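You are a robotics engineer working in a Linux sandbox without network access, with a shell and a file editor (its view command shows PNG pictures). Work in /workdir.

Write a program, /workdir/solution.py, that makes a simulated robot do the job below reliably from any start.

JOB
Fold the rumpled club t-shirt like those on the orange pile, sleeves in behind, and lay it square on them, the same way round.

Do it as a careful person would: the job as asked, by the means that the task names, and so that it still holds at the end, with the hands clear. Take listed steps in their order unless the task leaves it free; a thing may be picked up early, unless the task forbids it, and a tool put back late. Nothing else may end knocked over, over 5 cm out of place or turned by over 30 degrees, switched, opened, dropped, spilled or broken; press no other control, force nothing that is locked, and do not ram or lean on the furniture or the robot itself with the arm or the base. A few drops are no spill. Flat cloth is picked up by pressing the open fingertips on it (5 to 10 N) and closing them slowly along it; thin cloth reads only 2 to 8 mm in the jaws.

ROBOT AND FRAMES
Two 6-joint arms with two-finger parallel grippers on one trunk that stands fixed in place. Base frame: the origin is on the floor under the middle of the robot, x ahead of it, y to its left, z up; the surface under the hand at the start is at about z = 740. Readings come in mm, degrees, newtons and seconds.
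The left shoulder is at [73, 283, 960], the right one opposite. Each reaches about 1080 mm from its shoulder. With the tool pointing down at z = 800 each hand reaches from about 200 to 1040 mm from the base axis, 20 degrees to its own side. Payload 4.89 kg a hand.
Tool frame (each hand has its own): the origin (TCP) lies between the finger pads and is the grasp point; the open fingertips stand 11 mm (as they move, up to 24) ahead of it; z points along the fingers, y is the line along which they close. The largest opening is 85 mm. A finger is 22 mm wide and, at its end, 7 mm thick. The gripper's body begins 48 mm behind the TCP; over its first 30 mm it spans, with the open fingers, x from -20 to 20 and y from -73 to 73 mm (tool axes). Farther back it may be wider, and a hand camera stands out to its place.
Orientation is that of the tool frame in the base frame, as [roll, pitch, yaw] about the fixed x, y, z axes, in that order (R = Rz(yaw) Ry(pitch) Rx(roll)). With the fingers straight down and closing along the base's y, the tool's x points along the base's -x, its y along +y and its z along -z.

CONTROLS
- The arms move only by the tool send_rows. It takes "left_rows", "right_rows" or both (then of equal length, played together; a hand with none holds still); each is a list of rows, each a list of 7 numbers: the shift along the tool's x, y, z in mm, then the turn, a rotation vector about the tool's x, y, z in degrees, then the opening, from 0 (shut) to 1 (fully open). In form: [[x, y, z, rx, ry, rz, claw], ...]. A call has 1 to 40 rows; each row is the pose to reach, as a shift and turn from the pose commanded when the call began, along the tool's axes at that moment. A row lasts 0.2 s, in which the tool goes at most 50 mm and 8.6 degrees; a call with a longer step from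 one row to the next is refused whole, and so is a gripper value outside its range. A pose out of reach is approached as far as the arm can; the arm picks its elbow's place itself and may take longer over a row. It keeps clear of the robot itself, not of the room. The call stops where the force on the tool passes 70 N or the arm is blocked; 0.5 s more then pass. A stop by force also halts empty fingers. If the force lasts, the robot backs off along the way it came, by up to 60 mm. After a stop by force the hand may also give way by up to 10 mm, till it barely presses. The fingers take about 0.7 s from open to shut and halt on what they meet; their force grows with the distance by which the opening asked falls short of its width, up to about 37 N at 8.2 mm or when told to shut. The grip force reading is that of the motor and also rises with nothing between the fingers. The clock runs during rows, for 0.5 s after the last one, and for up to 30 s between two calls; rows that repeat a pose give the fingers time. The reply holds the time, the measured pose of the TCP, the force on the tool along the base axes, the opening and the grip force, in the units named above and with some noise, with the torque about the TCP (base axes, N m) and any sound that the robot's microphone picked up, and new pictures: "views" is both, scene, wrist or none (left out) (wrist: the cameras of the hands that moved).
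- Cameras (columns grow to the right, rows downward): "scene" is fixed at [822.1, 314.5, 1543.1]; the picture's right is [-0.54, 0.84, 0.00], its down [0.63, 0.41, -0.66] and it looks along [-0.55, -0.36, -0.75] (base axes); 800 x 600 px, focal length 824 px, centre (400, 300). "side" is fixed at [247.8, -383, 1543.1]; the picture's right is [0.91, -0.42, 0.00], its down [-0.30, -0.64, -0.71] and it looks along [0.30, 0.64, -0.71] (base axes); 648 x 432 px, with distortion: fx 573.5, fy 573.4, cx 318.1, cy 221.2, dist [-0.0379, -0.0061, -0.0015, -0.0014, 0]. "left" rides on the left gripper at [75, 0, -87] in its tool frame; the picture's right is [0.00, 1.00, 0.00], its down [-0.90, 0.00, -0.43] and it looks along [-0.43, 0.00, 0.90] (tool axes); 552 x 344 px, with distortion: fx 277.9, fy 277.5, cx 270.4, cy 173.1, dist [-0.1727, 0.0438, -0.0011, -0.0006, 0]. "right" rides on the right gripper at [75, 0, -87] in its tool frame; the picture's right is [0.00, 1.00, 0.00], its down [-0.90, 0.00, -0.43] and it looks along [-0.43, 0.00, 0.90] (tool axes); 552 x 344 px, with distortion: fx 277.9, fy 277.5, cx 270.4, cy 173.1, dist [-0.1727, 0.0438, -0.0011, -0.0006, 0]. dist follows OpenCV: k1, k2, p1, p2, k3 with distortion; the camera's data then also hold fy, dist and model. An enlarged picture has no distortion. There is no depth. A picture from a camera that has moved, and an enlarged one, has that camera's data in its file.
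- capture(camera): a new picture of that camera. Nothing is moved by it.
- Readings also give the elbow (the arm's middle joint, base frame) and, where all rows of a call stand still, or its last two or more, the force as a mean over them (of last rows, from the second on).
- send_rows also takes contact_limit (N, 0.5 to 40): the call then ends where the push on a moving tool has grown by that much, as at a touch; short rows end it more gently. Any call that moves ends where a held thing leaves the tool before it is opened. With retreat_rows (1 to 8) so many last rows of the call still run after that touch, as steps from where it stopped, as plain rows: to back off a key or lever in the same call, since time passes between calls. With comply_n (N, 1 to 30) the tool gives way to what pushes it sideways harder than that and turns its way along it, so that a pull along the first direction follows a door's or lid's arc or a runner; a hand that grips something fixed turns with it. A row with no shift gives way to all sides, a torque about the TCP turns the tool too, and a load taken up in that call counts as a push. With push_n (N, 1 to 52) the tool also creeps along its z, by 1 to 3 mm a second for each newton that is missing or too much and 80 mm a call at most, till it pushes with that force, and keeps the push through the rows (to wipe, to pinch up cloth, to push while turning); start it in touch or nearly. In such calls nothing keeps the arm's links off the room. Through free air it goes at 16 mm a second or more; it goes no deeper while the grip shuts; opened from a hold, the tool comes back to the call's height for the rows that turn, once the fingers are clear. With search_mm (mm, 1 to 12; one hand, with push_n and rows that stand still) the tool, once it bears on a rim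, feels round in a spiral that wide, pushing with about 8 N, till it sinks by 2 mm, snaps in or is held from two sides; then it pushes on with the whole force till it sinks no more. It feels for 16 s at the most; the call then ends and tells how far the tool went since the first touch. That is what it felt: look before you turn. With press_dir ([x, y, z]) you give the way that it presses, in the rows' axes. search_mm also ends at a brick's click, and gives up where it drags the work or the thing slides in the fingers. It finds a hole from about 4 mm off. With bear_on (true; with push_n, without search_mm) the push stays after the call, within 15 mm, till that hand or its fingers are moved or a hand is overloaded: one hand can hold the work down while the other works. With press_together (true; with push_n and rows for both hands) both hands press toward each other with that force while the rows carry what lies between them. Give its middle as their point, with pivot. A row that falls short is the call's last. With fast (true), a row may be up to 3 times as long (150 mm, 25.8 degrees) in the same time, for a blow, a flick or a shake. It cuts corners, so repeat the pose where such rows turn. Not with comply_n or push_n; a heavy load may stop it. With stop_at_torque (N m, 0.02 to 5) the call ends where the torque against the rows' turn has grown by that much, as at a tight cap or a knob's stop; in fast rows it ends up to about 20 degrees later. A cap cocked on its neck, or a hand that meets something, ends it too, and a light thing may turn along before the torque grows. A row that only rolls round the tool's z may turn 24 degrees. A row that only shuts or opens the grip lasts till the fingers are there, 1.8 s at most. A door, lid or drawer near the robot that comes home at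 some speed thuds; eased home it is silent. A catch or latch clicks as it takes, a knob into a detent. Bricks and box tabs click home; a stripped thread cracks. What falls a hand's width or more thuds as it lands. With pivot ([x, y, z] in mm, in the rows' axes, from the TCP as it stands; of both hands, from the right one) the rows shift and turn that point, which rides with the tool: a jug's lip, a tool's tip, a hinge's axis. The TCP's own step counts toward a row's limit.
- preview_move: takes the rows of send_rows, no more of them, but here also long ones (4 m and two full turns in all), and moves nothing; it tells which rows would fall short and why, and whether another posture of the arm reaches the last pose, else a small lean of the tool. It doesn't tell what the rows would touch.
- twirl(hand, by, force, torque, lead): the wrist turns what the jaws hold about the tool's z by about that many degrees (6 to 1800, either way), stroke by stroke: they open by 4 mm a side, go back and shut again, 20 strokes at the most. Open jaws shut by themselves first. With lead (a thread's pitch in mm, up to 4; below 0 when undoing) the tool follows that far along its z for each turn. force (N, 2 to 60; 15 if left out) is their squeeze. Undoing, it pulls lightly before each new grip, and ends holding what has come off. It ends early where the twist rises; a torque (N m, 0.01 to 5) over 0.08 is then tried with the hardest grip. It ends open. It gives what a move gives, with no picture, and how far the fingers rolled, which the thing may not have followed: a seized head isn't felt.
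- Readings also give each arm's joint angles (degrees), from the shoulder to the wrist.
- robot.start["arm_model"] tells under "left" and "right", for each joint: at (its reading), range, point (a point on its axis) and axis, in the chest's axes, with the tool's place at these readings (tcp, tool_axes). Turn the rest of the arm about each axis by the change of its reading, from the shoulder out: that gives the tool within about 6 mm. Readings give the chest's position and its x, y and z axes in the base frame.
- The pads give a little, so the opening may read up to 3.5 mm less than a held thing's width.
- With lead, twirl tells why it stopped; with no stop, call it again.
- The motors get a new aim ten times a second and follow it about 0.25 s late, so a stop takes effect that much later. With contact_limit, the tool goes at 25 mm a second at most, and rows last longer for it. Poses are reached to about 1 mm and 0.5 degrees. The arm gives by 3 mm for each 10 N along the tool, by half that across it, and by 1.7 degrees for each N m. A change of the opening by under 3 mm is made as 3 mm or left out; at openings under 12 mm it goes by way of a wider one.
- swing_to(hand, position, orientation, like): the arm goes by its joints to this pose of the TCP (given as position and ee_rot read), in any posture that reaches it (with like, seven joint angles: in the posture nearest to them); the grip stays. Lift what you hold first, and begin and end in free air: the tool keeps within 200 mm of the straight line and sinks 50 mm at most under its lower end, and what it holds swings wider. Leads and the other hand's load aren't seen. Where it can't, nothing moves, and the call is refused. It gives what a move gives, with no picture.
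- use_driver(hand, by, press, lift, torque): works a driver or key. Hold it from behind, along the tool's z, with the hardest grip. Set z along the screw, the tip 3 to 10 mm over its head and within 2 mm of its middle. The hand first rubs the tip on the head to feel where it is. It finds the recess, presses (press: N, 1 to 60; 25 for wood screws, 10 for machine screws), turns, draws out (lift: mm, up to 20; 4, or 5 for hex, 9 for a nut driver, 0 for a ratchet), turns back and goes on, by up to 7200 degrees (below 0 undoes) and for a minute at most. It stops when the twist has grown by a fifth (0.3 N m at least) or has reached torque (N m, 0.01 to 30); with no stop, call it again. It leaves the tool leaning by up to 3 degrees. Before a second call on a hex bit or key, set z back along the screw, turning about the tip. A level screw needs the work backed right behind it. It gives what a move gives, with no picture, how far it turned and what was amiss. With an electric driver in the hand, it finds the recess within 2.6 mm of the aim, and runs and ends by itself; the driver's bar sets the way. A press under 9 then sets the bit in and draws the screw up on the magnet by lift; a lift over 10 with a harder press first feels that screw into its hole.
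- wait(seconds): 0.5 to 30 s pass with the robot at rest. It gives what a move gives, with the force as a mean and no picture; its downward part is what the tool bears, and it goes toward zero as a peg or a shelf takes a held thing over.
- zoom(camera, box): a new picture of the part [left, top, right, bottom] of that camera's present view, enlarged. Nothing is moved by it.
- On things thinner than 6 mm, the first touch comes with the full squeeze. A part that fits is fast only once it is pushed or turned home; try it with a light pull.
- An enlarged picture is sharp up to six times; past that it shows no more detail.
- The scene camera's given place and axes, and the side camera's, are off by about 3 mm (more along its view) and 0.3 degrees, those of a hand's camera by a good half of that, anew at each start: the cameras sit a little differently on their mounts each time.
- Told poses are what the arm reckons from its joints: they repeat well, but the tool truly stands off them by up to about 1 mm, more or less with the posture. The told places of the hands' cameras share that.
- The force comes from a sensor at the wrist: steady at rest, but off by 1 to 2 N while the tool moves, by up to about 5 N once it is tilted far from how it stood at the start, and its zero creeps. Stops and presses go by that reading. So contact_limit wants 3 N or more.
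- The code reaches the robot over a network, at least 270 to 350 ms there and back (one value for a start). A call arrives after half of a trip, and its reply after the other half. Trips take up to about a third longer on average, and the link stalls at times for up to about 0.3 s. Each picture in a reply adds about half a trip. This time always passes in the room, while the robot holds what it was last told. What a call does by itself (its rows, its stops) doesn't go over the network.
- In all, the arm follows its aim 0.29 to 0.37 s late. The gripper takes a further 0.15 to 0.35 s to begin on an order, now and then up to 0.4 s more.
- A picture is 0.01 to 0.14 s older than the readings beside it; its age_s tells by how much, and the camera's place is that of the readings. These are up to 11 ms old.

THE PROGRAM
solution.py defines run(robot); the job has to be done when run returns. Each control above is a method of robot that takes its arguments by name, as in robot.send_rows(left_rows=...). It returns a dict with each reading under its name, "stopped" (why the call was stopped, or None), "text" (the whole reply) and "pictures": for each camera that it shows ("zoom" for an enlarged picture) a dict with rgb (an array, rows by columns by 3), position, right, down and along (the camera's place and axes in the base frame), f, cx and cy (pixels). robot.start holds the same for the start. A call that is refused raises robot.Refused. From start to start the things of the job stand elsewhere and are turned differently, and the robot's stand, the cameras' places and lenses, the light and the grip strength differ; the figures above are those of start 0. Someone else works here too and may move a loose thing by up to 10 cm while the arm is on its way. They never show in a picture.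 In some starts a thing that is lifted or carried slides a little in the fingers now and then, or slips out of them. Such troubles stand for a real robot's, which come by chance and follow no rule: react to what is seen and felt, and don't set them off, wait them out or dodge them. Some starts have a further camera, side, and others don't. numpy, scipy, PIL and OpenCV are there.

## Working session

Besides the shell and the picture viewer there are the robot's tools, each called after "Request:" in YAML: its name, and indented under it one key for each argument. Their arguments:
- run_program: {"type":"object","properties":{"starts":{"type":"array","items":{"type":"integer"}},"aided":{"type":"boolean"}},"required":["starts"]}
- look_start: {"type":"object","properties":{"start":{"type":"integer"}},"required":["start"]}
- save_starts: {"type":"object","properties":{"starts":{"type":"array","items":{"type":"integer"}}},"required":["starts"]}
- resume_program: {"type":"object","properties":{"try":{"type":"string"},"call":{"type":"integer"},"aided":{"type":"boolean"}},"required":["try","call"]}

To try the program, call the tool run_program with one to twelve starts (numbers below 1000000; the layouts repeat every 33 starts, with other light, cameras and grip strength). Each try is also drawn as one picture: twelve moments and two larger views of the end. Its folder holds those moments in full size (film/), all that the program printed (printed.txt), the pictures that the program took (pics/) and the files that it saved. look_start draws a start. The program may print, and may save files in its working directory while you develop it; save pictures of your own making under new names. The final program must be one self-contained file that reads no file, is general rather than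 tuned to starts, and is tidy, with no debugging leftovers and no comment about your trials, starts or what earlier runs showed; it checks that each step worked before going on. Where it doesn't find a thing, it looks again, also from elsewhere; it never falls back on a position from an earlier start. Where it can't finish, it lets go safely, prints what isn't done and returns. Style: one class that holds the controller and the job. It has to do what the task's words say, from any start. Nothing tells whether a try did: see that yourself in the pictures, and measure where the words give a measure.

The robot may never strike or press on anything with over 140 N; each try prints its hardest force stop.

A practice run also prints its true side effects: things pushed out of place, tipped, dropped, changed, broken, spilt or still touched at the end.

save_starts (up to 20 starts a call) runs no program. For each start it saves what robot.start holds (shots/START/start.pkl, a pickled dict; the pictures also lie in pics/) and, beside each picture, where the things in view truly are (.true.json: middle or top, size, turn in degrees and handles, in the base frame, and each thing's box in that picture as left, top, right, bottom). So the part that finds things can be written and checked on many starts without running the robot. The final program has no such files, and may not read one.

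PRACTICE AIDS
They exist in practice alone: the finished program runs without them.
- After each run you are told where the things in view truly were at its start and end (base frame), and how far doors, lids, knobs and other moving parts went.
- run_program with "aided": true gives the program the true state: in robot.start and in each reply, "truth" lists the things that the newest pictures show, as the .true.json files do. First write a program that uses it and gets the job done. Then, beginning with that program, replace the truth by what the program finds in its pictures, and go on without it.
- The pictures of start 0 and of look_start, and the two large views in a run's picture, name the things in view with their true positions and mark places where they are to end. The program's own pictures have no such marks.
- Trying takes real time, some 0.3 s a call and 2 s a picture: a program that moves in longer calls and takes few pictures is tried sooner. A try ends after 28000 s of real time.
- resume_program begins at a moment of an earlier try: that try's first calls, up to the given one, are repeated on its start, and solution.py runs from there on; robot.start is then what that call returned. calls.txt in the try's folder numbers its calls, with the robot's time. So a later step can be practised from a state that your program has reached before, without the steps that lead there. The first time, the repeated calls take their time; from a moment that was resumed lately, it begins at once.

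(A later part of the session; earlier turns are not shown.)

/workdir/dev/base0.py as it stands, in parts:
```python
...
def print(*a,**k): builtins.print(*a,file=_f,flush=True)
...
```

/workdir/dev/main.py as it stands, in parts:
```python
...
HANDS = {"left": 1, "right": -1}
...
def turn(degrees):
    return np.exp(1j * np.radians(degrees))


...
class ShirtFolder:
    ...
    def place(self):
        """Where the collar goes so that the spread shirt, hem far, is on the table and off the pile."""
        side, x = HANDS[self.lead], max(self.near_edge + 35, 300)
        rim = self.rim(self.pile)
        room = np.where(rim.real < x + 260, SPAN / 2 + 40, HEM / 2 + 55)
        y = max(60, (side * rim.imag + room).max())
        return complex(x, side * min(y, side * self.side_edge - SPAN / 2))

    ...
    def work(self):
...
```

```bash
        turns_face = dict(zip(("left", "right"), ends))
        first_is_right = unit(ends[1][0] - ends[0][0]).imag
        choice = keeps_face if first_is_right > 0 else turns_face
        sideways = False
        if turn_over is not None:
            wanted = turns_face if turn_over else keeps_face
            choice, sideways = (wanted, False) if abs(first_is_right) < 0.4 else (choice, choice is not wanted)
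        grips = {}
        for hand, (corner, along, inward) in choice.items():
            options = [self.grip(corner + 17 * along + 22 * inward, inward),
                       self.grip(corner + 22 * (along + inward), unit(along + inward)),
                       self.grip(corner + 22 * along + 17 * inward, along)]
            grips[hand] = next((grip for grip in options if self.stance(hand, grip) is not None), options[0])
        if self.stances(grips) is None:
            self.drag(shirt, -1 + 0j, 110)
            return
        self.pinch(grips)
        self.hang_and_lay(LENGTH - 20, HEM, shake=self.tries["hem"] > 2, sideways=sideways)

    def drag(self, shirt, way, distance):
        """Pulls the shirt along the table by the middle of its leading edge."""
        middle = point_of(np.argwhere(shirt.mask).mean(axis=0)) + shirt.view.corner
        ahead = self.edge(1j * (shirt.outline - middle) / way, 0)[0]
        self.pinch({self.lead: self.grip(middle + way * (ahead - 24), -way, 42)})
        self.move({self.lead: [self.shifted(self.lead, 10 * way, 10), self.shifted(self.lead, distance * way, 10)]}, 25)
        self.whereabouts += distance * way
        self.let_go({self.lead: way})

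    # --------------------------------------------------------------- folding

    def flip(self, hand, goal, lean, end_z, flatness=0.8, count=9):
        """Poses that turn the held cloth over like a page, onto the goal."""
        start = self.pose(hand)
        end = make_pose(goal, end_z, start[3], lean)
        angles = np.linspace(0, np.pi, count + 1)[1:]
        poses = start + np.outer((1 - np.cos(angles)) / 2, end - start)
        poses[:, 2] += flatness * abs(goal - point_of(start)) / 2 * np.sin(angles)
        poses[:, 4:6] = np.linspace(start[4:6], end[4:6], count + 1)[1:]
        return list(poses)

    def flaps(self, shirt):
        """For each side of the shirt, grips on the sleeve and the hem where they lie beyond the fold."""
        frame, fold = self.frame, self.fold_width() / 2
        local = (shirt.outline - frame.origin) / frame.axis
        for side in sorted((1, -1), key=lambda s: (1j * s * frame.axis).imag * HANDS[self.lead]):
            mirrored = local if side > 0 else local.conj()
            grips = {}
            for part, stations in (("sleeve", np.arange(345, 400, 5.0)), ("hem", np.arange(28, 70, 5.0))):
                out = self.edge(mirrored, stations)
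                best = (out - 0.3 * abs(stations - (370 if part == "sleeve" else 0))).argmax()
                if out[best] > fold + 30:
                    spot = complex(stations[best], side * (out[best] - 20))
                    grip = self.grip(frame.origin + frame.axis * spot, -1j * side * frame.axis, 36)
                    grip.goal = frame.origin + frame.axis * complex(spot.real, 2 * side * fold - spot.imag)
                    grips[part] = grip
            if grips:
                return grips
        return {}

    def fold_width(self):
        return self.pile.width - 8

    def fold_flap(self, flap):
        """Folds one side, with its sleeve, onto the shirt's back."""
        self.tries["flap"] += 1
        grips = dict(zip((self.aid, self.lead), flap.values()))
        if len(grips) < 2 or self.stances(grips) is None:
            grip = next(iter(flap.values()))
            grips = {self.lead if self.stance(self.lead, grip) is not None else self.aid: grip}
        self.pinch(grips)
        self.move({hand: self.flip(hand, grip.goal, 30 * grip.sweep, TABLE + 11) for hand, grip in grips.items()})
        self.let_go({hand: grip.sweep for hand, grip in grips.items()}, 26)

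    def lies_in_frame(self, shirt):
        """Whether the middle of the shirt still lies where it was spread, back up."""
        frame = self.frame
        middle = np.arange(20, LENGTH - 50, 10.0)[:, None] + 1j * np.arange(-70, 71, 10.0)
        along = ((shirt.outline - frame.origin) / frame.axis).real
        return (shirt.logo is None and along.min() > -30 and along.max() < frame.length + 30
                and self.sample(shirt.view, shirt.mask, frame.origin + frame.axis * middle).mean() > 0.97)

    def fold_in_half(self, shirt, strip):
        """Turns the collar's half of the strip over onto the hem's half."""
        local = (shirt.outline - strip.middle) / strip.axis
        hem, collar = -strip.length / 2, local.real.max()
        grips, goals = {}, {}
        for hand, side in HANDS.items():
            aside = side * np.sign(strip.axis.real) * 88
            spot = self.edge(1j * local, -aside)[0] - 24
            grips[hand] = self.grip(strip.middle + strip.axis * complex(spot, aside), -strip.axis, 42)
            goals[hand] = strip.middle + strip.axis * complex(hem + collar - spot - 4, aside)
        self.pinch(grips)
        pull = 0j
        while not self.reaches({hand: [make_pose(goal + pull, TABLE + 60, 0)] for hand, goal in goals.items()}):
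            pull += 10 * strip.axis
            if abs(pull) > 240:
                raise RuntimeError("the hem is out of reach")
        if pull:
            self.move({hand: [self.shifted(hand, 10 * strip.axis, 14), self.shifted(hand, pull, 14)] for hand in HANDS}, 25)
        self.move({hand: self.flip(hand, goals[hand] + pull, -10 * strip.axis, TABLE + 22, 0.6, 18) for hand in HANDS})
        self.check_hold(HANDS)
        self.whereabouts = strip.middle + pull - strip.axis * strip.length / 4
        self.let_go(dict.fromkeys(HANDS, -strip.axis))

    def stack(self, packet, surface=TABLE):
        """Takes the folded shirt by its crease and lays it on the pile."""
        self.tries["stack"] += 1
        held = 30 - packet.length / 2
        self.pinch({hand: self.grip(packet.middle + packet.axis * complex(held, 86 * side), packet.axis, 52,
                                    surface=surface) for hand, side in HANDS.items()})
        middle, way, half, yaws = self.held_pair()
        pile, top, hang = self.pile, self.pile_top, packet.length
        off = (middle - packet.middle) / packet.axis
        ahead = pile.axis * way / packet.axis

        def over_pile(along, height):
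            return pile.middle + pile.axis * complex(along, off.imag), top + height, ahead, -6

        self.move(self.abreast([(middle + 60 * way, surface + 90, way, -6), (middle + 140 * way, surface + 210, way, -6),
                                (middle + 140 * way, top + hang + 30, way, -6), over_pile(hang / 2 + 18, hang + 30),
                                over_pile(hang / 2 + 18, hang + 30), over_pile(hang / 2 + 18, hang + 30)],
                               half, yaws), 35)
        self.check_hold(HANDS)
        self.move(self.abreast([over_pile(hang / 2 + 3, hang - 19), over_pile(held + 12, 30), over_pile(held - 6, 13)],
                               half, yaws), 25)
        self.let_go(dict.fromkeys(HANDS, -0.3 * pile.axis), 42)

    # --------------------------------------------------------------- the job

    def advance(self):
        """Looks at the shirt and takes the next step; returns True when the job is done."""
        shirt = self.look()
        if shirt is None:
            raise RuntimeError("the shirt is not in view")
        packet = self.frame and self.as_packet(shirt)
        if packet:
            self.stack(packet)
            return self.check_stack()
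        if self.frame and self.lies_in_frame(shirt):
            flap = self.flaps(shirt)
            if flap and self.tries["flap"] < 7:
                self.fold_flap(flap)
                return False
            self.fold_in_half(shirt, self.fit_box(shirt.outline, self.frame.axis))
            return False
        self.frame = None
        bodies = filter(None, (self.body(shirt, run) for run in self.straight_edges(shirt)))
        body = min(bodies, key=lambda found: found.flaw, default=None)
        to_edge = shirt.outline.real.min() - self.near_edge
        if (body and body.flaw < 1 + 0.2 * max(0, self.tries["hem"] - 2) and shirt.logo is None
                and body.axis.real < -0.9 and to_edge > 8):
            self.frame, self.tries["flap"] = body, 0
            self.fold_flap(self.flaps(shirt))
        elif to_edge < 28:
            overhang = LENGTH - body.length if body else 60
            self.drag(shirt, -body.axis if body and body.axis.real < -0.9 else 1 + 0j, 42 - to_edge + max(0, overhang))
        elif body and body.length > 0.85 * LENGTH:
            self.spread_by_hem(shirt, body.run, shirt.logo is not None)
        elif (run := self.stitched_edge(shirt)) is not None:
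            self.spread_by_hem(shirt, run)
        else:
            self.toss(shirt)
        return False

    def check_stack(self):
        self.move({self.aid: [self.viewpoint(self.aid, self.pile.middle, 1130)], self.lead: [self.parked(self.lead)]})
        return self.see_pile(self.aid, self.pile.middle)

    def put_down(self):
        """Lowers whatever the hands still hold, opens them and lifts them clear."""
        holding = [hand for hand in HANDS if self.holds(hand) and self.pose(hand)[2] > TABLE + 80]
        if len(holding) == 1:
            other = next(hand for hand in HANDS if hand not in holding)
            self.move({other: [self.shifted(other, 0j, 60, 40), self.parked(other)]})
            self.draw_out(holding[0])
            return
        if holding:
            _, _, half, yaws = self.held_pair()
            self.whereabouts = self.place() + 150
            self.move(self.abreast([(self.whereabouts - 100, TABLE + 350, 1 + 0j, 0),
                                    (self.whereabouts + 100, TABLE + 40, 1 + 0j, 0)], half, yaws))
        self.let_go(dict.fromkeys(HANDS, 0j), 45)

    def work(self):
        troubles = (RuntimeError, self.robot.Refused)
        try:
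            self.survey()
        except troubles as trouble:
            print(f"Not done, nothing was touched: {trouble}.")
            return
        last_trouble = "time ran out"
        while self.reading["t"] < TIME_LIMIT:
            try:
                if self.advance():
                    print("The shirt lies folded on the pile.")
                    return
            except troubles as trouble:
                last_trouble = trouble
                self.recover(trouble)
        print(f"Not done: the shirt is not folded neatly on the pile ({last_trouble}).")

    def recover(self, trouble):
        try:
            self.put_down()
        except (RuntimeError, self.robot.Refused):
            self.let_go(dict.fromkeys(HANDS, 0j), 45)


def run(robot):
    ShirtFolder(robot).work()
E
cat > t1.py <<'E'
from util import *
import importlib,main
from main import *
class Fake:
    Refused=ValueError
    def __init__(s): s.start=pickle.load(open('../shots/0/start.pkl','rb')); s.q=[]
    def zoom(s,camera,box): return {'pictures':{'zoom':s.q.pop(0)}}
def view_of(F,pics,c,z=746):
    v=None
    for p in pics:
        F.robot.q=[p]; w=F.chart('left',c,z)
        if v is None: v=w
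        else:
            v.image[w.seen]=w.image[w.seen]; v.seen|=w.seen
    red,green,blue=cv2.split(cv2.GaussianBlur(v.image.astype(np.float32),(0,0),1))
    v.orange=(blue<0.45*red)&(green<0.72*red)&(red>30)
    return v
if __name__=='__main__':
  F=ShirtFolder(Fake()); F.near_edge=210
  F.pile=SimpleNamespace(middle=400-600j,axis=1,length=244,width=215)
  ims=[];lab=[]
  for s in (1,16,5,6,7,9,13,0,3,12):
    fs=sorted(glob.glob(f'../runs/008_start{s}/pics/*_zoom.png'))
    for a,b in zip(fs[::2],fs[1::2]):
        pa,pb=load_pic(a),load_pic(b)
        v=view_of(F,[pb,pa],complex(520,pa['position'][1]))
        g=F.garments(v)[0]
        bs=[b for b in (F.body(g,r) for r in F.straight_edges(g)) if b]
        b=min(bs,key=lambda b:b.flaw,default=None)
        r=F.stitched_edge(g)
        im=v.image.copy(); px=lambda p:(int((p-v.corner).imag),int((p-v.corner).real))
        if r is not None:
            for p in g.outline[r]: cv2.circle(im,px(p),3,(0,255,0),-1)
        if b: cv2.line(im,px(b.origin),px(b.origin+b.axis*b.length),(0,0,255),2)
        for gr,m in F.tips(g): cv2.line(im,px(gr.spot),px(gr.spot-gr.sweep*gr.width),(255,255,0),max(1,int(m/50)))
        ims.append(cv2.resize(im[190:-190,190:-190][::-1,::-1],(400,400),interpolation=cv2.INTER_AREA));lab.append(f'{s} {a[-12:-9]} '+(f'flaw {b.flaw:.2f} L{b.length:.0f}' if b else '')+f' {g.whole} {g.logo is not None}')
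  save('../pics/a.png',montage(ims[:16],4,lab))
E
time python3 t1.py
```

```text
real	0m2.558s
user	0m2.500s
sys	0m0.268s
```

View /workdir/pics/a.png

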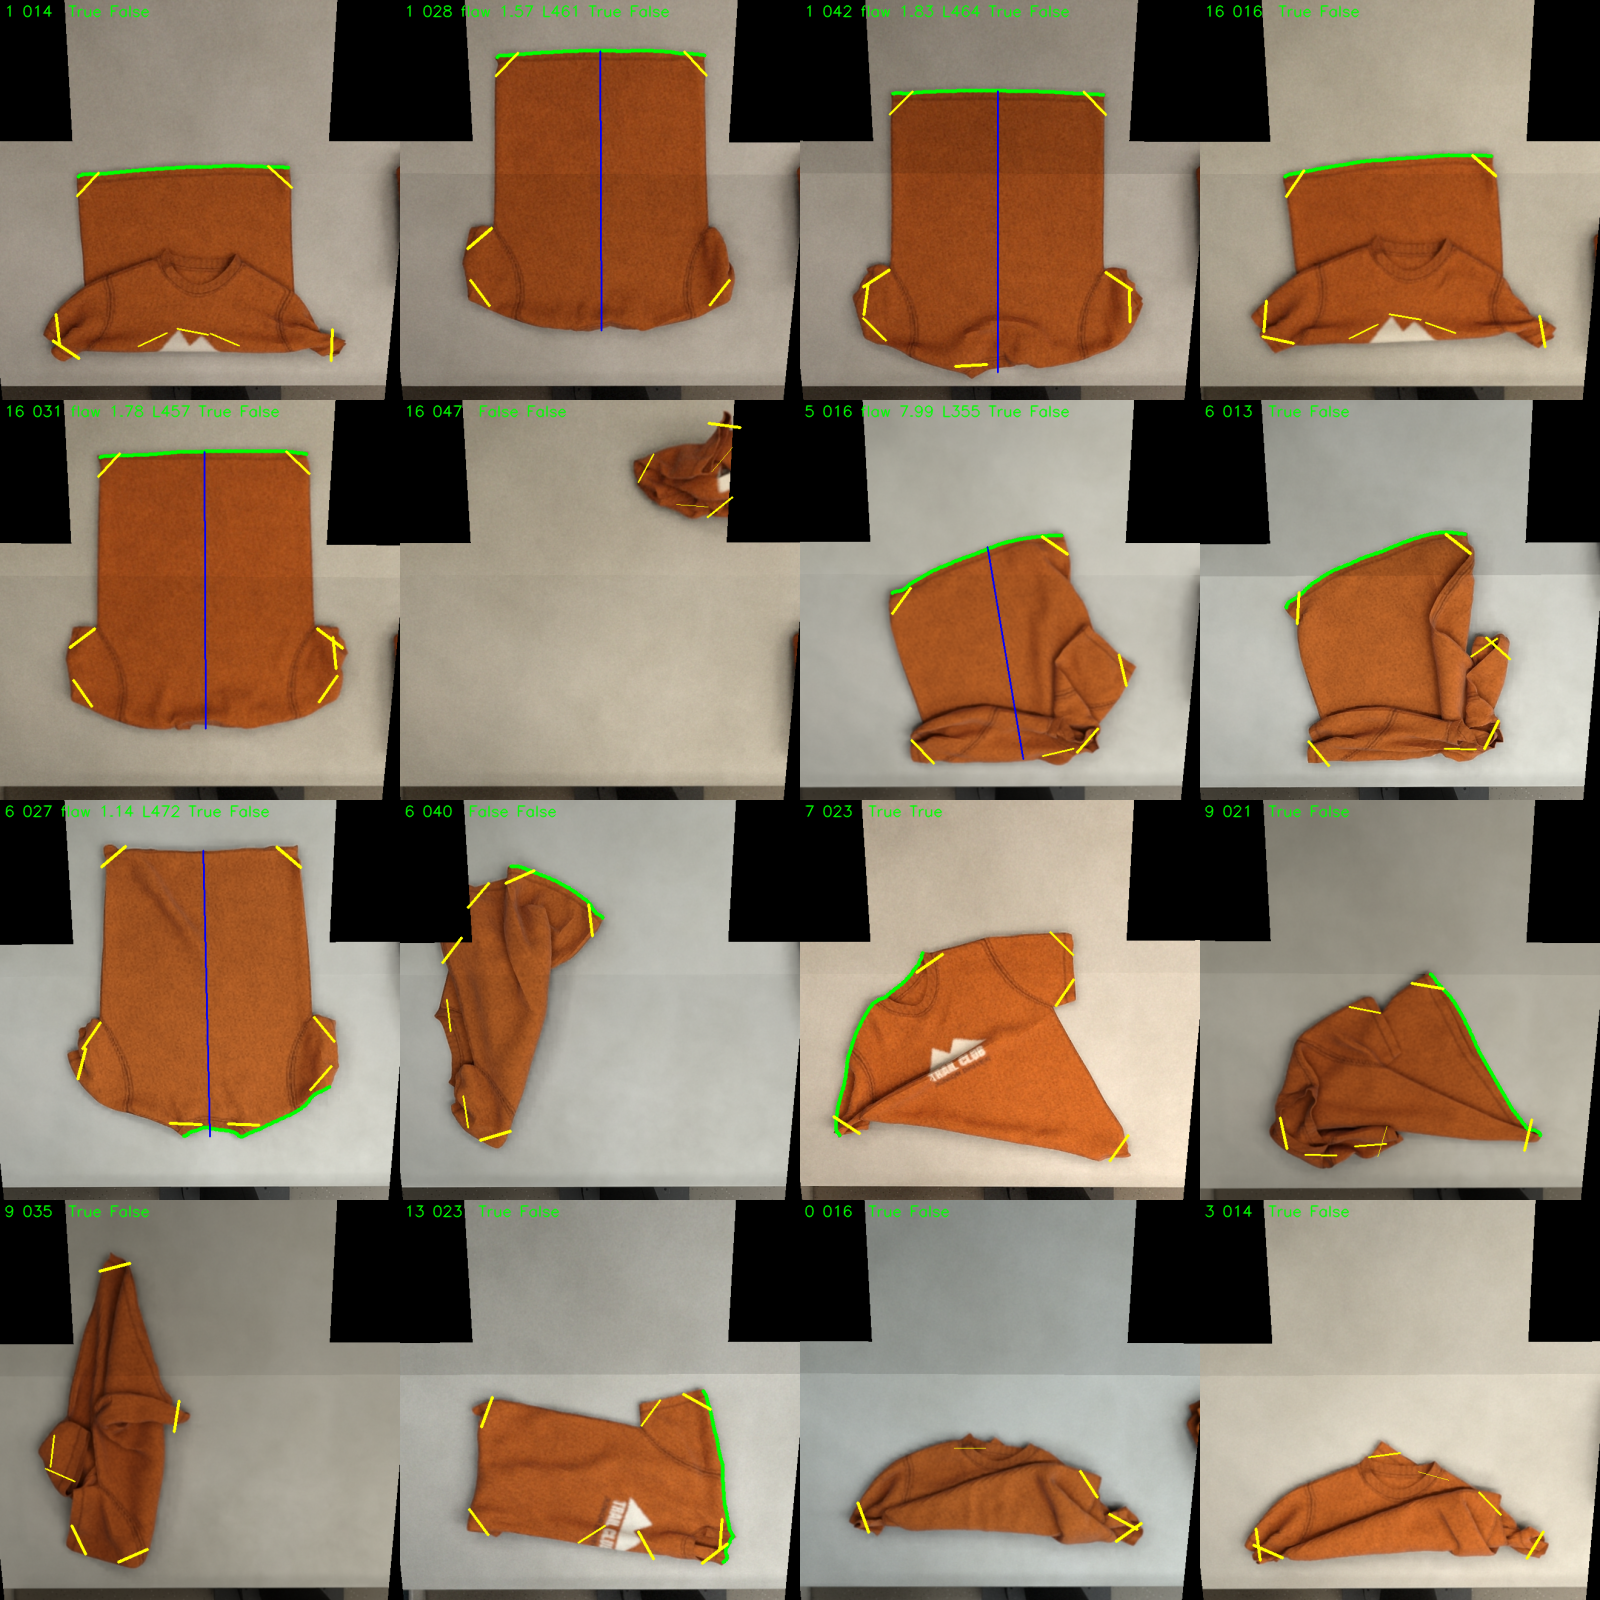

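```bash
cd /workdir/dev; cat > mock.py <<'E'
import sys,traceback
from util import *
from main import *
import main
LAY=json.load(open('layouts.json'))
NEAR={8:260,11:260,19:260,4:310,17:310,18:360,15:460}
FLAT=np.array([167j,287+177j,290+225j,392+268j,445+147j,487+56j,474,487-56j,445-147j,392-268j,290-225j,287-177j,-167j])
HEAP=np.array([445+110j,425+85j,430+20j,430-50j,470-108j,500-80j,560-85j,604-62j,590-20j,570+40j,520+85j,475+80j])-(500-5j)
class Mock:
    class Refused(Exception): pass
    def __init__(s,k):
        s.start=pickle.load(open(f'../shots/{k}/start.pkl','rb')); L=LAY[str(k)]; s.k=k
        s.near=NEAR.get(k,210); s.left=L['left']; s.pile=complex(*L['pile']); s.pa=turn(L['yaw']+90)
        s.poly=HEAP+complex(*L['heap']); s.logo=None; s.t=0; s.stitch=None
        s.p={h:np.array(s.start[h+'_position'],float) for h in HANDS}; s.R={h:Rotation.from_euler('xyz',s.start[h+'_ee_rot'],degrees=True) for h in HANDS}
        s.c={h:1. for h in HANDS}; s.nz=0; s.awake=0; s.maxlean=0
    def send_rows(s,contact_limit=None,push_n=None,fast=False,**rows):
        stopped=None; out={}
        for key,rs in rows.items():
            h=key[:-5]; rs=np.array(rs); assert len(rs)<=40
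            if contact_limit: rs=rs[:1]*[.3,.3,.3,0,0,0,1]; stopped='touch'
            full=np.vstack([np.zeros(7),rs]); m=3 if fast else 1
            d=np.linalg.norm(np.diff(full[:,:3],axis=0),axis=1).max(); Q=Rotation.from_rotvec(full[:,3:6],degrees=True)
            a=np.degrees((Q[:-1].inv()*Q[1:]).magnitude()).max()
            assert d<=50*m and a<=8.6*m,(d,a)
            RR=s.R[h]*Q; PP=s.p[h]+s.R[h].apply(full[:,:3])
            cam=(PP+RR.apply([95,0,-80]))[:,2].min()
            if cam<790: print('   camera low',h,round(cam),np.round(PP[-1]))
            s.maxlean=max(s.maxlean,np.degrees(np.arccos(-RR.apply([0,0,1])[:,2].min().clip(-1,1))),np.degrees(np.arccos(-RR.apply([0,0,1])[:,2].max().clip(-1,1))))
            s.p[h]=PP[-1]; s.R[h]=RR[-1]; s.c[h]=rs[-1,6]; n=len(rs)
        s.t+=n*.2+1
        if any(s.c[h]==0 or s.p[h][2]<880 for h in HANDS): s.awake+=n*.2+1
        for h in HANDS:
            out.update({h+'_position':s.p[h].tolist(),h+'_ee_rot':s.R[h].as_euler('xyz',degrees=True).tolist(),h+'_width':max(s.c[h]*85,2 if s.t>3 else 0),h+'_gripper_force':30,h+'_force':[0,0,0]})
        return dict(out,t=s.t,stopped=stopped)
    def zoom(s,camera,box):
        s.nz+=1; s.t+=.5
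        R=s.R[camera]; eye=s.p[camera]+R.apply([75,0,-87]); ax=R.apply([[0,1,0],[-.903,0,-.43],[-.43,0,.903]])
        k=552/(box[2]-box[0]); f=270*k; cx=(270-box[0])*k; cy=(173-box[1])*k
        assert box[0]>=0 and box[1]>=0 and box[2]<=552 and box[3]<=344
        def px(pts,z):
            q=(np.c_[pts.real,pts.imag,np.full(len(pts),z)]-eye)@ax.T; q[:,2]=np.maximum(q[:,2],20)
            return np.round(np.c_[f*q[:,0]/q[:,2]+cx,f*q[:,1]/q[:,2]+cy]*16).astype(np.int32)
        im=np.full((347,552,3),(120,112,100),np.uint8); fill=lambda p,z,c:cv2.fillPoly(im,[px(p,z)],c,cv2.LINE_AA,4)
        sq=np.array([1+1j,-1+1j,-1-1j,1-1j]); rect=lambda a,b:sq.real*a+1j*sq.imag*b
        fill(complex(s.near+360,s.left-700)+rect(360,700),740,(180,176,170))
        if s.poly is not None: fill(s.poly,746,(170,78,25))
        if s.logo is not None: fill(s.logo+rect(30,30),750,(220,220,210))
        if s.stitch is not None: cv2.polylines(im,[px(s.stitch,746)],False,(130,55,20),3,cv2.LINE_AA,4)
        fill(s.pile+s.pa*rect(124,111),781,(170,78,25)); fill(s.pile+s.pa*(rect(35,55)-60),781,(220,220,210))
        return {'pictures':{'zoom':dict(rgb=im,position=eye,right=ax[0],down=ax[1],along=ax[2],f=f,cx=cx,cy=cy)}}
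class D(ShirtFolder):
    def ev(s,*a): s.events.append(' '.join(map(str,a)))
    def hang_and_lay(s,length,widest,yaws=None,shake=False,sideways=False):
        super().hang_and_lay(length,widest,yaws,shake,sideways); m=s.robot; e=s.whereabouts+length/2+20
        if yaws: m.poly=e-np.array([0+130j,180+190j,370+190j,380-140j,250-200j,0-130j]); m.stitch=e-np.array([356+190j,366-140j]); s.ev('toss',round(e.real))
        else: m.poly=e-FLAT; m.stitch=None; s.ev('hem',round(e.real))
    def drag(s,shirt,way,distance):
        super().drag(shirt,way,distance); m=s.robot; m.poly=m.poly+way*distance; s.ev('drag',round(distance))
        if m.stitch is not None: m.stitch=m.stitch+way*distance
    def pinch(s,g): super().pinch(g); s.g=g
    def fold_flap(s,flap):
        super().fold_flap(flap); m=s.robot; l=(m.poly-s.frame.origin)/s.frame.axis
        for g in s.g.values():
            q=(g.spot-s.frame.origin)/s.frame.axis
            sel=(np.sign(l.imag)==np.sign(q.imag))&((l.real>200)==(q.real>200)); l[sel]=l[sel].real+1j*l[sel].imag.clip(-107,107)
        m.poly=s.frame.origin+s.frame.axis*l; s.ev('flap',''.join(h[0] for h in s.g))
    def fold_in_half(s,shirt,strip):
        super().fold_in_half(shirt,strip); m=s.robot; s.ev('half',round(s.whereabouts.real))
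        m.poly=s.whereabouts+strip.axis*np.array([122+107j,-122+107j,-122-107j,122-107j]); m.logo=s.whereabouts+strip.axis*60
    def stack(s,p,**k):
        super().stack(p,**k); s.robot.poly=s.robot.logo=None; s.ev('stack')
    def recover(s,t):
        s.ev('TROUBLE',t); s.n=getattr(s,'n',0)+1
        if s.n>1: traceback.print_exc(limit=-3); raise KeyboardInterrupt
        super().recover(t)
for k in map(int,sys.argv[1:]):
    m=Mock(k); d=D(m); d.events=[]
    try: d.work()
    except KeyboardInterrupt: pass
    print(k,'near',round(d.near_edge),m.near,'side',round(d.side_edge),m.left,'top',round(d.pile_top),'place',np.round(d.place()),'t',round(m.t),'awake',round(m.awake),'zooms',m.nz,'lean',round(m.maxlean),d.events,flush=True)
E
(python3 mock.py 0 1 2 3 4 5 6 7 8 9 > m0.txt 2>&1 &  python3 mock.py 10 11 12 13 14 15 16 17 18 19 > m1.txt 2>&1; wait); cat m0.txt m1.txt | grep -v "^The shirt lies"
```

```text
Traceback (most recent call last):
  File "/workdir/dev/main.py", line 603, in hang_and_lay
    self.move(paths)
    ~~~~~~~~~^^^^^^^
  File "/workdir/dev/main.py", line 175, in move
    self.play(self.rows_along(paths, step, 22.0 if options.get("fast") else 7.8), **options)
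              ~~~~~~~~~~~~~~~^^^^^^^^^^^^^^^^^^^^^^^^^^^^^^^^^^^^^^^^^^^^^^^^^^^
  File "/workdir/dev/main.py", line 139, in rows_along
    raise RuntimeError(f"the {hand} hand cannot reach {np.round(goal[:3])}")
RuntimeError: the right hand cannot reach [ 142.  504. 1257.]
0 near 226 210 side 656 656 top 780 place (300+182j) t 280 awake 140 zooms 101 lean 33 ['toss 730', 'hem 787', 'flap rl', 'flap rl', 'half 666', 'toss 730', 'hem 787', 'TROUBLE the right hand cannot reach [ 142.  504. 1257.]', 'TROUBLE the right hand cannot reach [ 142.  504. 1257.]']
1 near 225 210 side 651 650 top 782 place (300+60j) t 202 awake 87 zooms 80 lean 30 ['toss 730', 'hem 787', 'flap rl', 'flap rl', 'half 666', 'stack']
2 near 225 210 side 807 804 top 781 place (300+254j) t 214 awake 97 zooms 83 lean 30 ['toss 730', 'hem 787', 'flap rl', 'flap l', 'flap l', 'half 666', 'stack']
3 near 225 210 side 550 548 top 780 place (300+60j) t 204 awake 87 zooms 80 lean 30 ['toss 730', 'hem 787', 'flap rl', 'flap rl', 'half 666', 'stack']
Traceback (most recent call last):
  File "/workdir/dev/main.py", line 856, in work
    if self.advance():
       ~~~~~~~~~~~~^^
  File "/workdir/dev/main.py", line 796, in advance
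    raise RuntimeError("the shirt is not in view")
RuntimeError: the shirt is not in view
4 near 309 310 side 650 650 top 781 place (344+60j) t 112 awake 37 zooms 53 lean 32 ['toss 774', 'hem 831', 'TROUBLE the shirt is not in view', 'TROUBLE the shirt is not in view']
5 near 225 210 side 600 600 top 781 place (300+63j) t 201 awake 87 zooms 80 lean 30 ['toss 730', 'hem 787', 'flap rl', 'flap rl', 'half 666', 'stack']
6 near 227 210 side 649 648 top 781 place (300+60j) t 202 awake 86 zooms 80 lean 30 ['toss 730', 'hem 787', 'flap rl', 'flap rl', 'half 666', 'stack']
Not done: the shirt is not folded neatly on the pile (time ran out).
7 near 226 210 side 649 648 top 781 place (300+115j) t 1302 awake 631 zooms 474 lean 35 ['toss 730', 'hem 787', 'flap rl', 'flap rl', 'half 666', 'toss 730', 'hem 787', 'hem 724', 'drag 31', 'hem 724', 'drag 31', 'hem 724', 'drag 31', 'hem 724', 'drag 31', 'hem 724', 'drag 31', 'hem 724', 'drag 31', 'hem 724', 'drag 31', 'hem 724', 'drag 31', 'hem 724', 'drag 31', 'hem 724', 'drag 31', 'hem 724', 'drag 31', 'hem 724', 'drag 31', 'hem 724', 'drag 31', 'hem 724', 'drag 31', 'hem 724', 'drag 31', 'hem 724', 'drag 31', 'hem 724', 'drag 31', 'hem 724', 'drag 31']
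Not done: the shirt is not folded neatly on the pile (time ran out).
8 near 258 260 side 600 598 top 781 place (300+122j) t 1309 awake 642 zooms 474 lean 35 ['toss 730', 'hem 787', 'flap rl', 'flap rl', 'half 666', 'toss 730', 'hem 787', 'hem 704', 'drag 84', 'hem 704', 'drag 84', 'hem 704', 'drag 84', 'hem 704', 'drag 84', 'hem 704', 'drag 84', 'hem 704', 'drag 84', 'hem 704', 'drag 84', 'hem 704', 'drag 84', 'hem 704', 'drag 84', 'hem 704', 'drag 84', 'hem 704', 'drag 84', 'hem 704', 'drag 84', 'hem 704', 'drag 84', 'hem 704', 'drag 84', 'hem 704', 'drag 84', 'hem 704', 'drag 84', 'hem 704', 'drag 84', 'hem 704', 'drag 84']
Traceback (most recent call last):
  File "/workdir/dev/main.py", line 603, in hang_and_lay
    self.move(paths)
    ~~~~~~~~~^^^^^^^
  File "/workdir/dev/main.py", line 175, in move
    self.play(self.rows_along(paths, step, 22.0 if options.get("fast") else 7.8), **options)
              ~~~~~~~~~~~~~~~^^^^^^^^^^^^^^^^^^^^^^^^^^^^^^^^^^^^^^^^^^^^^^^^^^^
  File "/workdir/dev/main.py", line 139, in rows_along
    raise RuntimeError(f"the {hand} hand cannot reach {np.round(goal[:3])}")
RuntimeError: the right hand cannot reach [ 142.  500. 1257.]
9 near 224 210 side 750 748 top 781 place (300+178j) t 281 awake 140 zooms 101 lean 33 ['toss 730', 'hem 787', 'flap rl', 'flap rl', 'half 666', 'toss 730', 'hem 787', 'TROUBLE the right hand cannot reach [ 142.  500. 1257.]', 'TROUBLE the right hand cannot reach [ 142.  500. 1257.]']
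10 near 226 210 side 850 848 top 781 place (300+213j) t 211 awake 96 zooms 83 lean 30 ['toss 730', 'hem 787', 'flap rl', 'flap l', 'flap l', 'half 666', 'stack']
11 near 257 260 side 603 602 top 781 place (300+60j) t 203 awake 87 zooms 80 lean 30 ['toss 730', 'hem 787', 'flap rl', 'flap rl', 'half 666', 'stack']
Not done: the shirt is not folded neatly on the pile (time ran out).
12 near 224 210 side 653 652 top 781 place (300+126j) t 1306 awake 641 zooms 474 lean 35 ['toss 730', 'hem 787', 'flap rl', 'flap rl', 'half 666', 'toss 730', 'hem 787', 'hem 694', 'drag 60', 'hem 694', 'drag 60', 'hem 694', 'drag 60', 'hem 694', 'drag 60', 'hem 694', 'drag 60', 'hem 694', 'drag 60', 'hem 694', 'drag 60', 'hem 694', 'drag 60', 'hem 694', 'drag 60', 'hem 694', 'drag 60', 'hem 694', 'drag 60', 'hem 694', 'drag 60', 'hem 694', 'drag 60', 'hem 694', 'drag 60', 'hem 694', 'drag 60', 'hem 694', 'drag 60', 'hem 694', 'drag 60', 'hem 694', 'drag 60']
Not done: the shirt is not folded neatly on the pile (time ran out).
13 near 224 210 side 651 648 top 781 place (300+155j) t 1307 awake 657 zooms 463 lean 35 ['toss 730', 'hem 787', 'flap rl', 'flap rl', 'half 666', 'toss 730', 'hem 787', 'hem 544', 'drag 210', 'hem 544', 'drag 210', 'hem 544', 'drag 210', 'hem 544', 'drag 210', 'hem 544', 'drag 210', 'hem 544', 'drag 210', 'hem 544', 'drag 210', 'hem 544', 'drag 210', 'hem 544', 'drag 210', 'hem 544', 'drag 210', 'hem 544', 'drag 210', 'hem 544', 'drag 210', 'hem 544', 'drag 210', 'hem 544', 'drag 210', 'hem 544', 'drag 210', 'hem 544', 'drag 210', 'hem 544', 'drag 210', 'hem 544']
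Not done: the shirt is not folded neatly on the pile (time ran out).
14 near 226 210 side 750 748 top 782 place (300+143j) t 1303 awake 653 zooms 463 lean 35 ['toss 730', 'hem 787', 'flap rl', 'flap rl', 'half 666', 'toss 730', 'hem 787', 'hem 624', 'drag 191', 'hem 624', 'drag 191', 'hem 624', 'drag 191', 'hem 624', 'drag 191', 'hem 624', 'drag 191', 'hem 624', 'drag 191', 'hem 624', 'drag 191', 'hem 624', 'drag 191', 'hem 624', 'drag 191', 'hem 624', 'drag 191', 'hem 624', 'drag 191', 'hem 624', 'drag 191', 'hem 624', 'drag 191', 'hem 624', 'drag 191', 'hem 624', 'drag 191', 'hem 624', 'drag 191', 'hem 624', 'drag 191', 'hem 624']
Not done, nothing was touched: the pile and the shirt were not both found.
Traceback (most recent call last):
  File "/workdir/dev/mock.py", line 81, in <module>
    print(k,'near',round(d.near_edge),m.near,'side',round(d.side_edge),m.left,'top',round(d.pile_top),'place',np.round(d.place()),'t',round(m.t),'awake',round(m.awake),'zooms',m.nz,'lean',round(m.maxlean),d.events,flush=True)
                   ~~~~~^^^^^^^^^^^^^
TypeError: type NoneType doesn't define __round__ method
```

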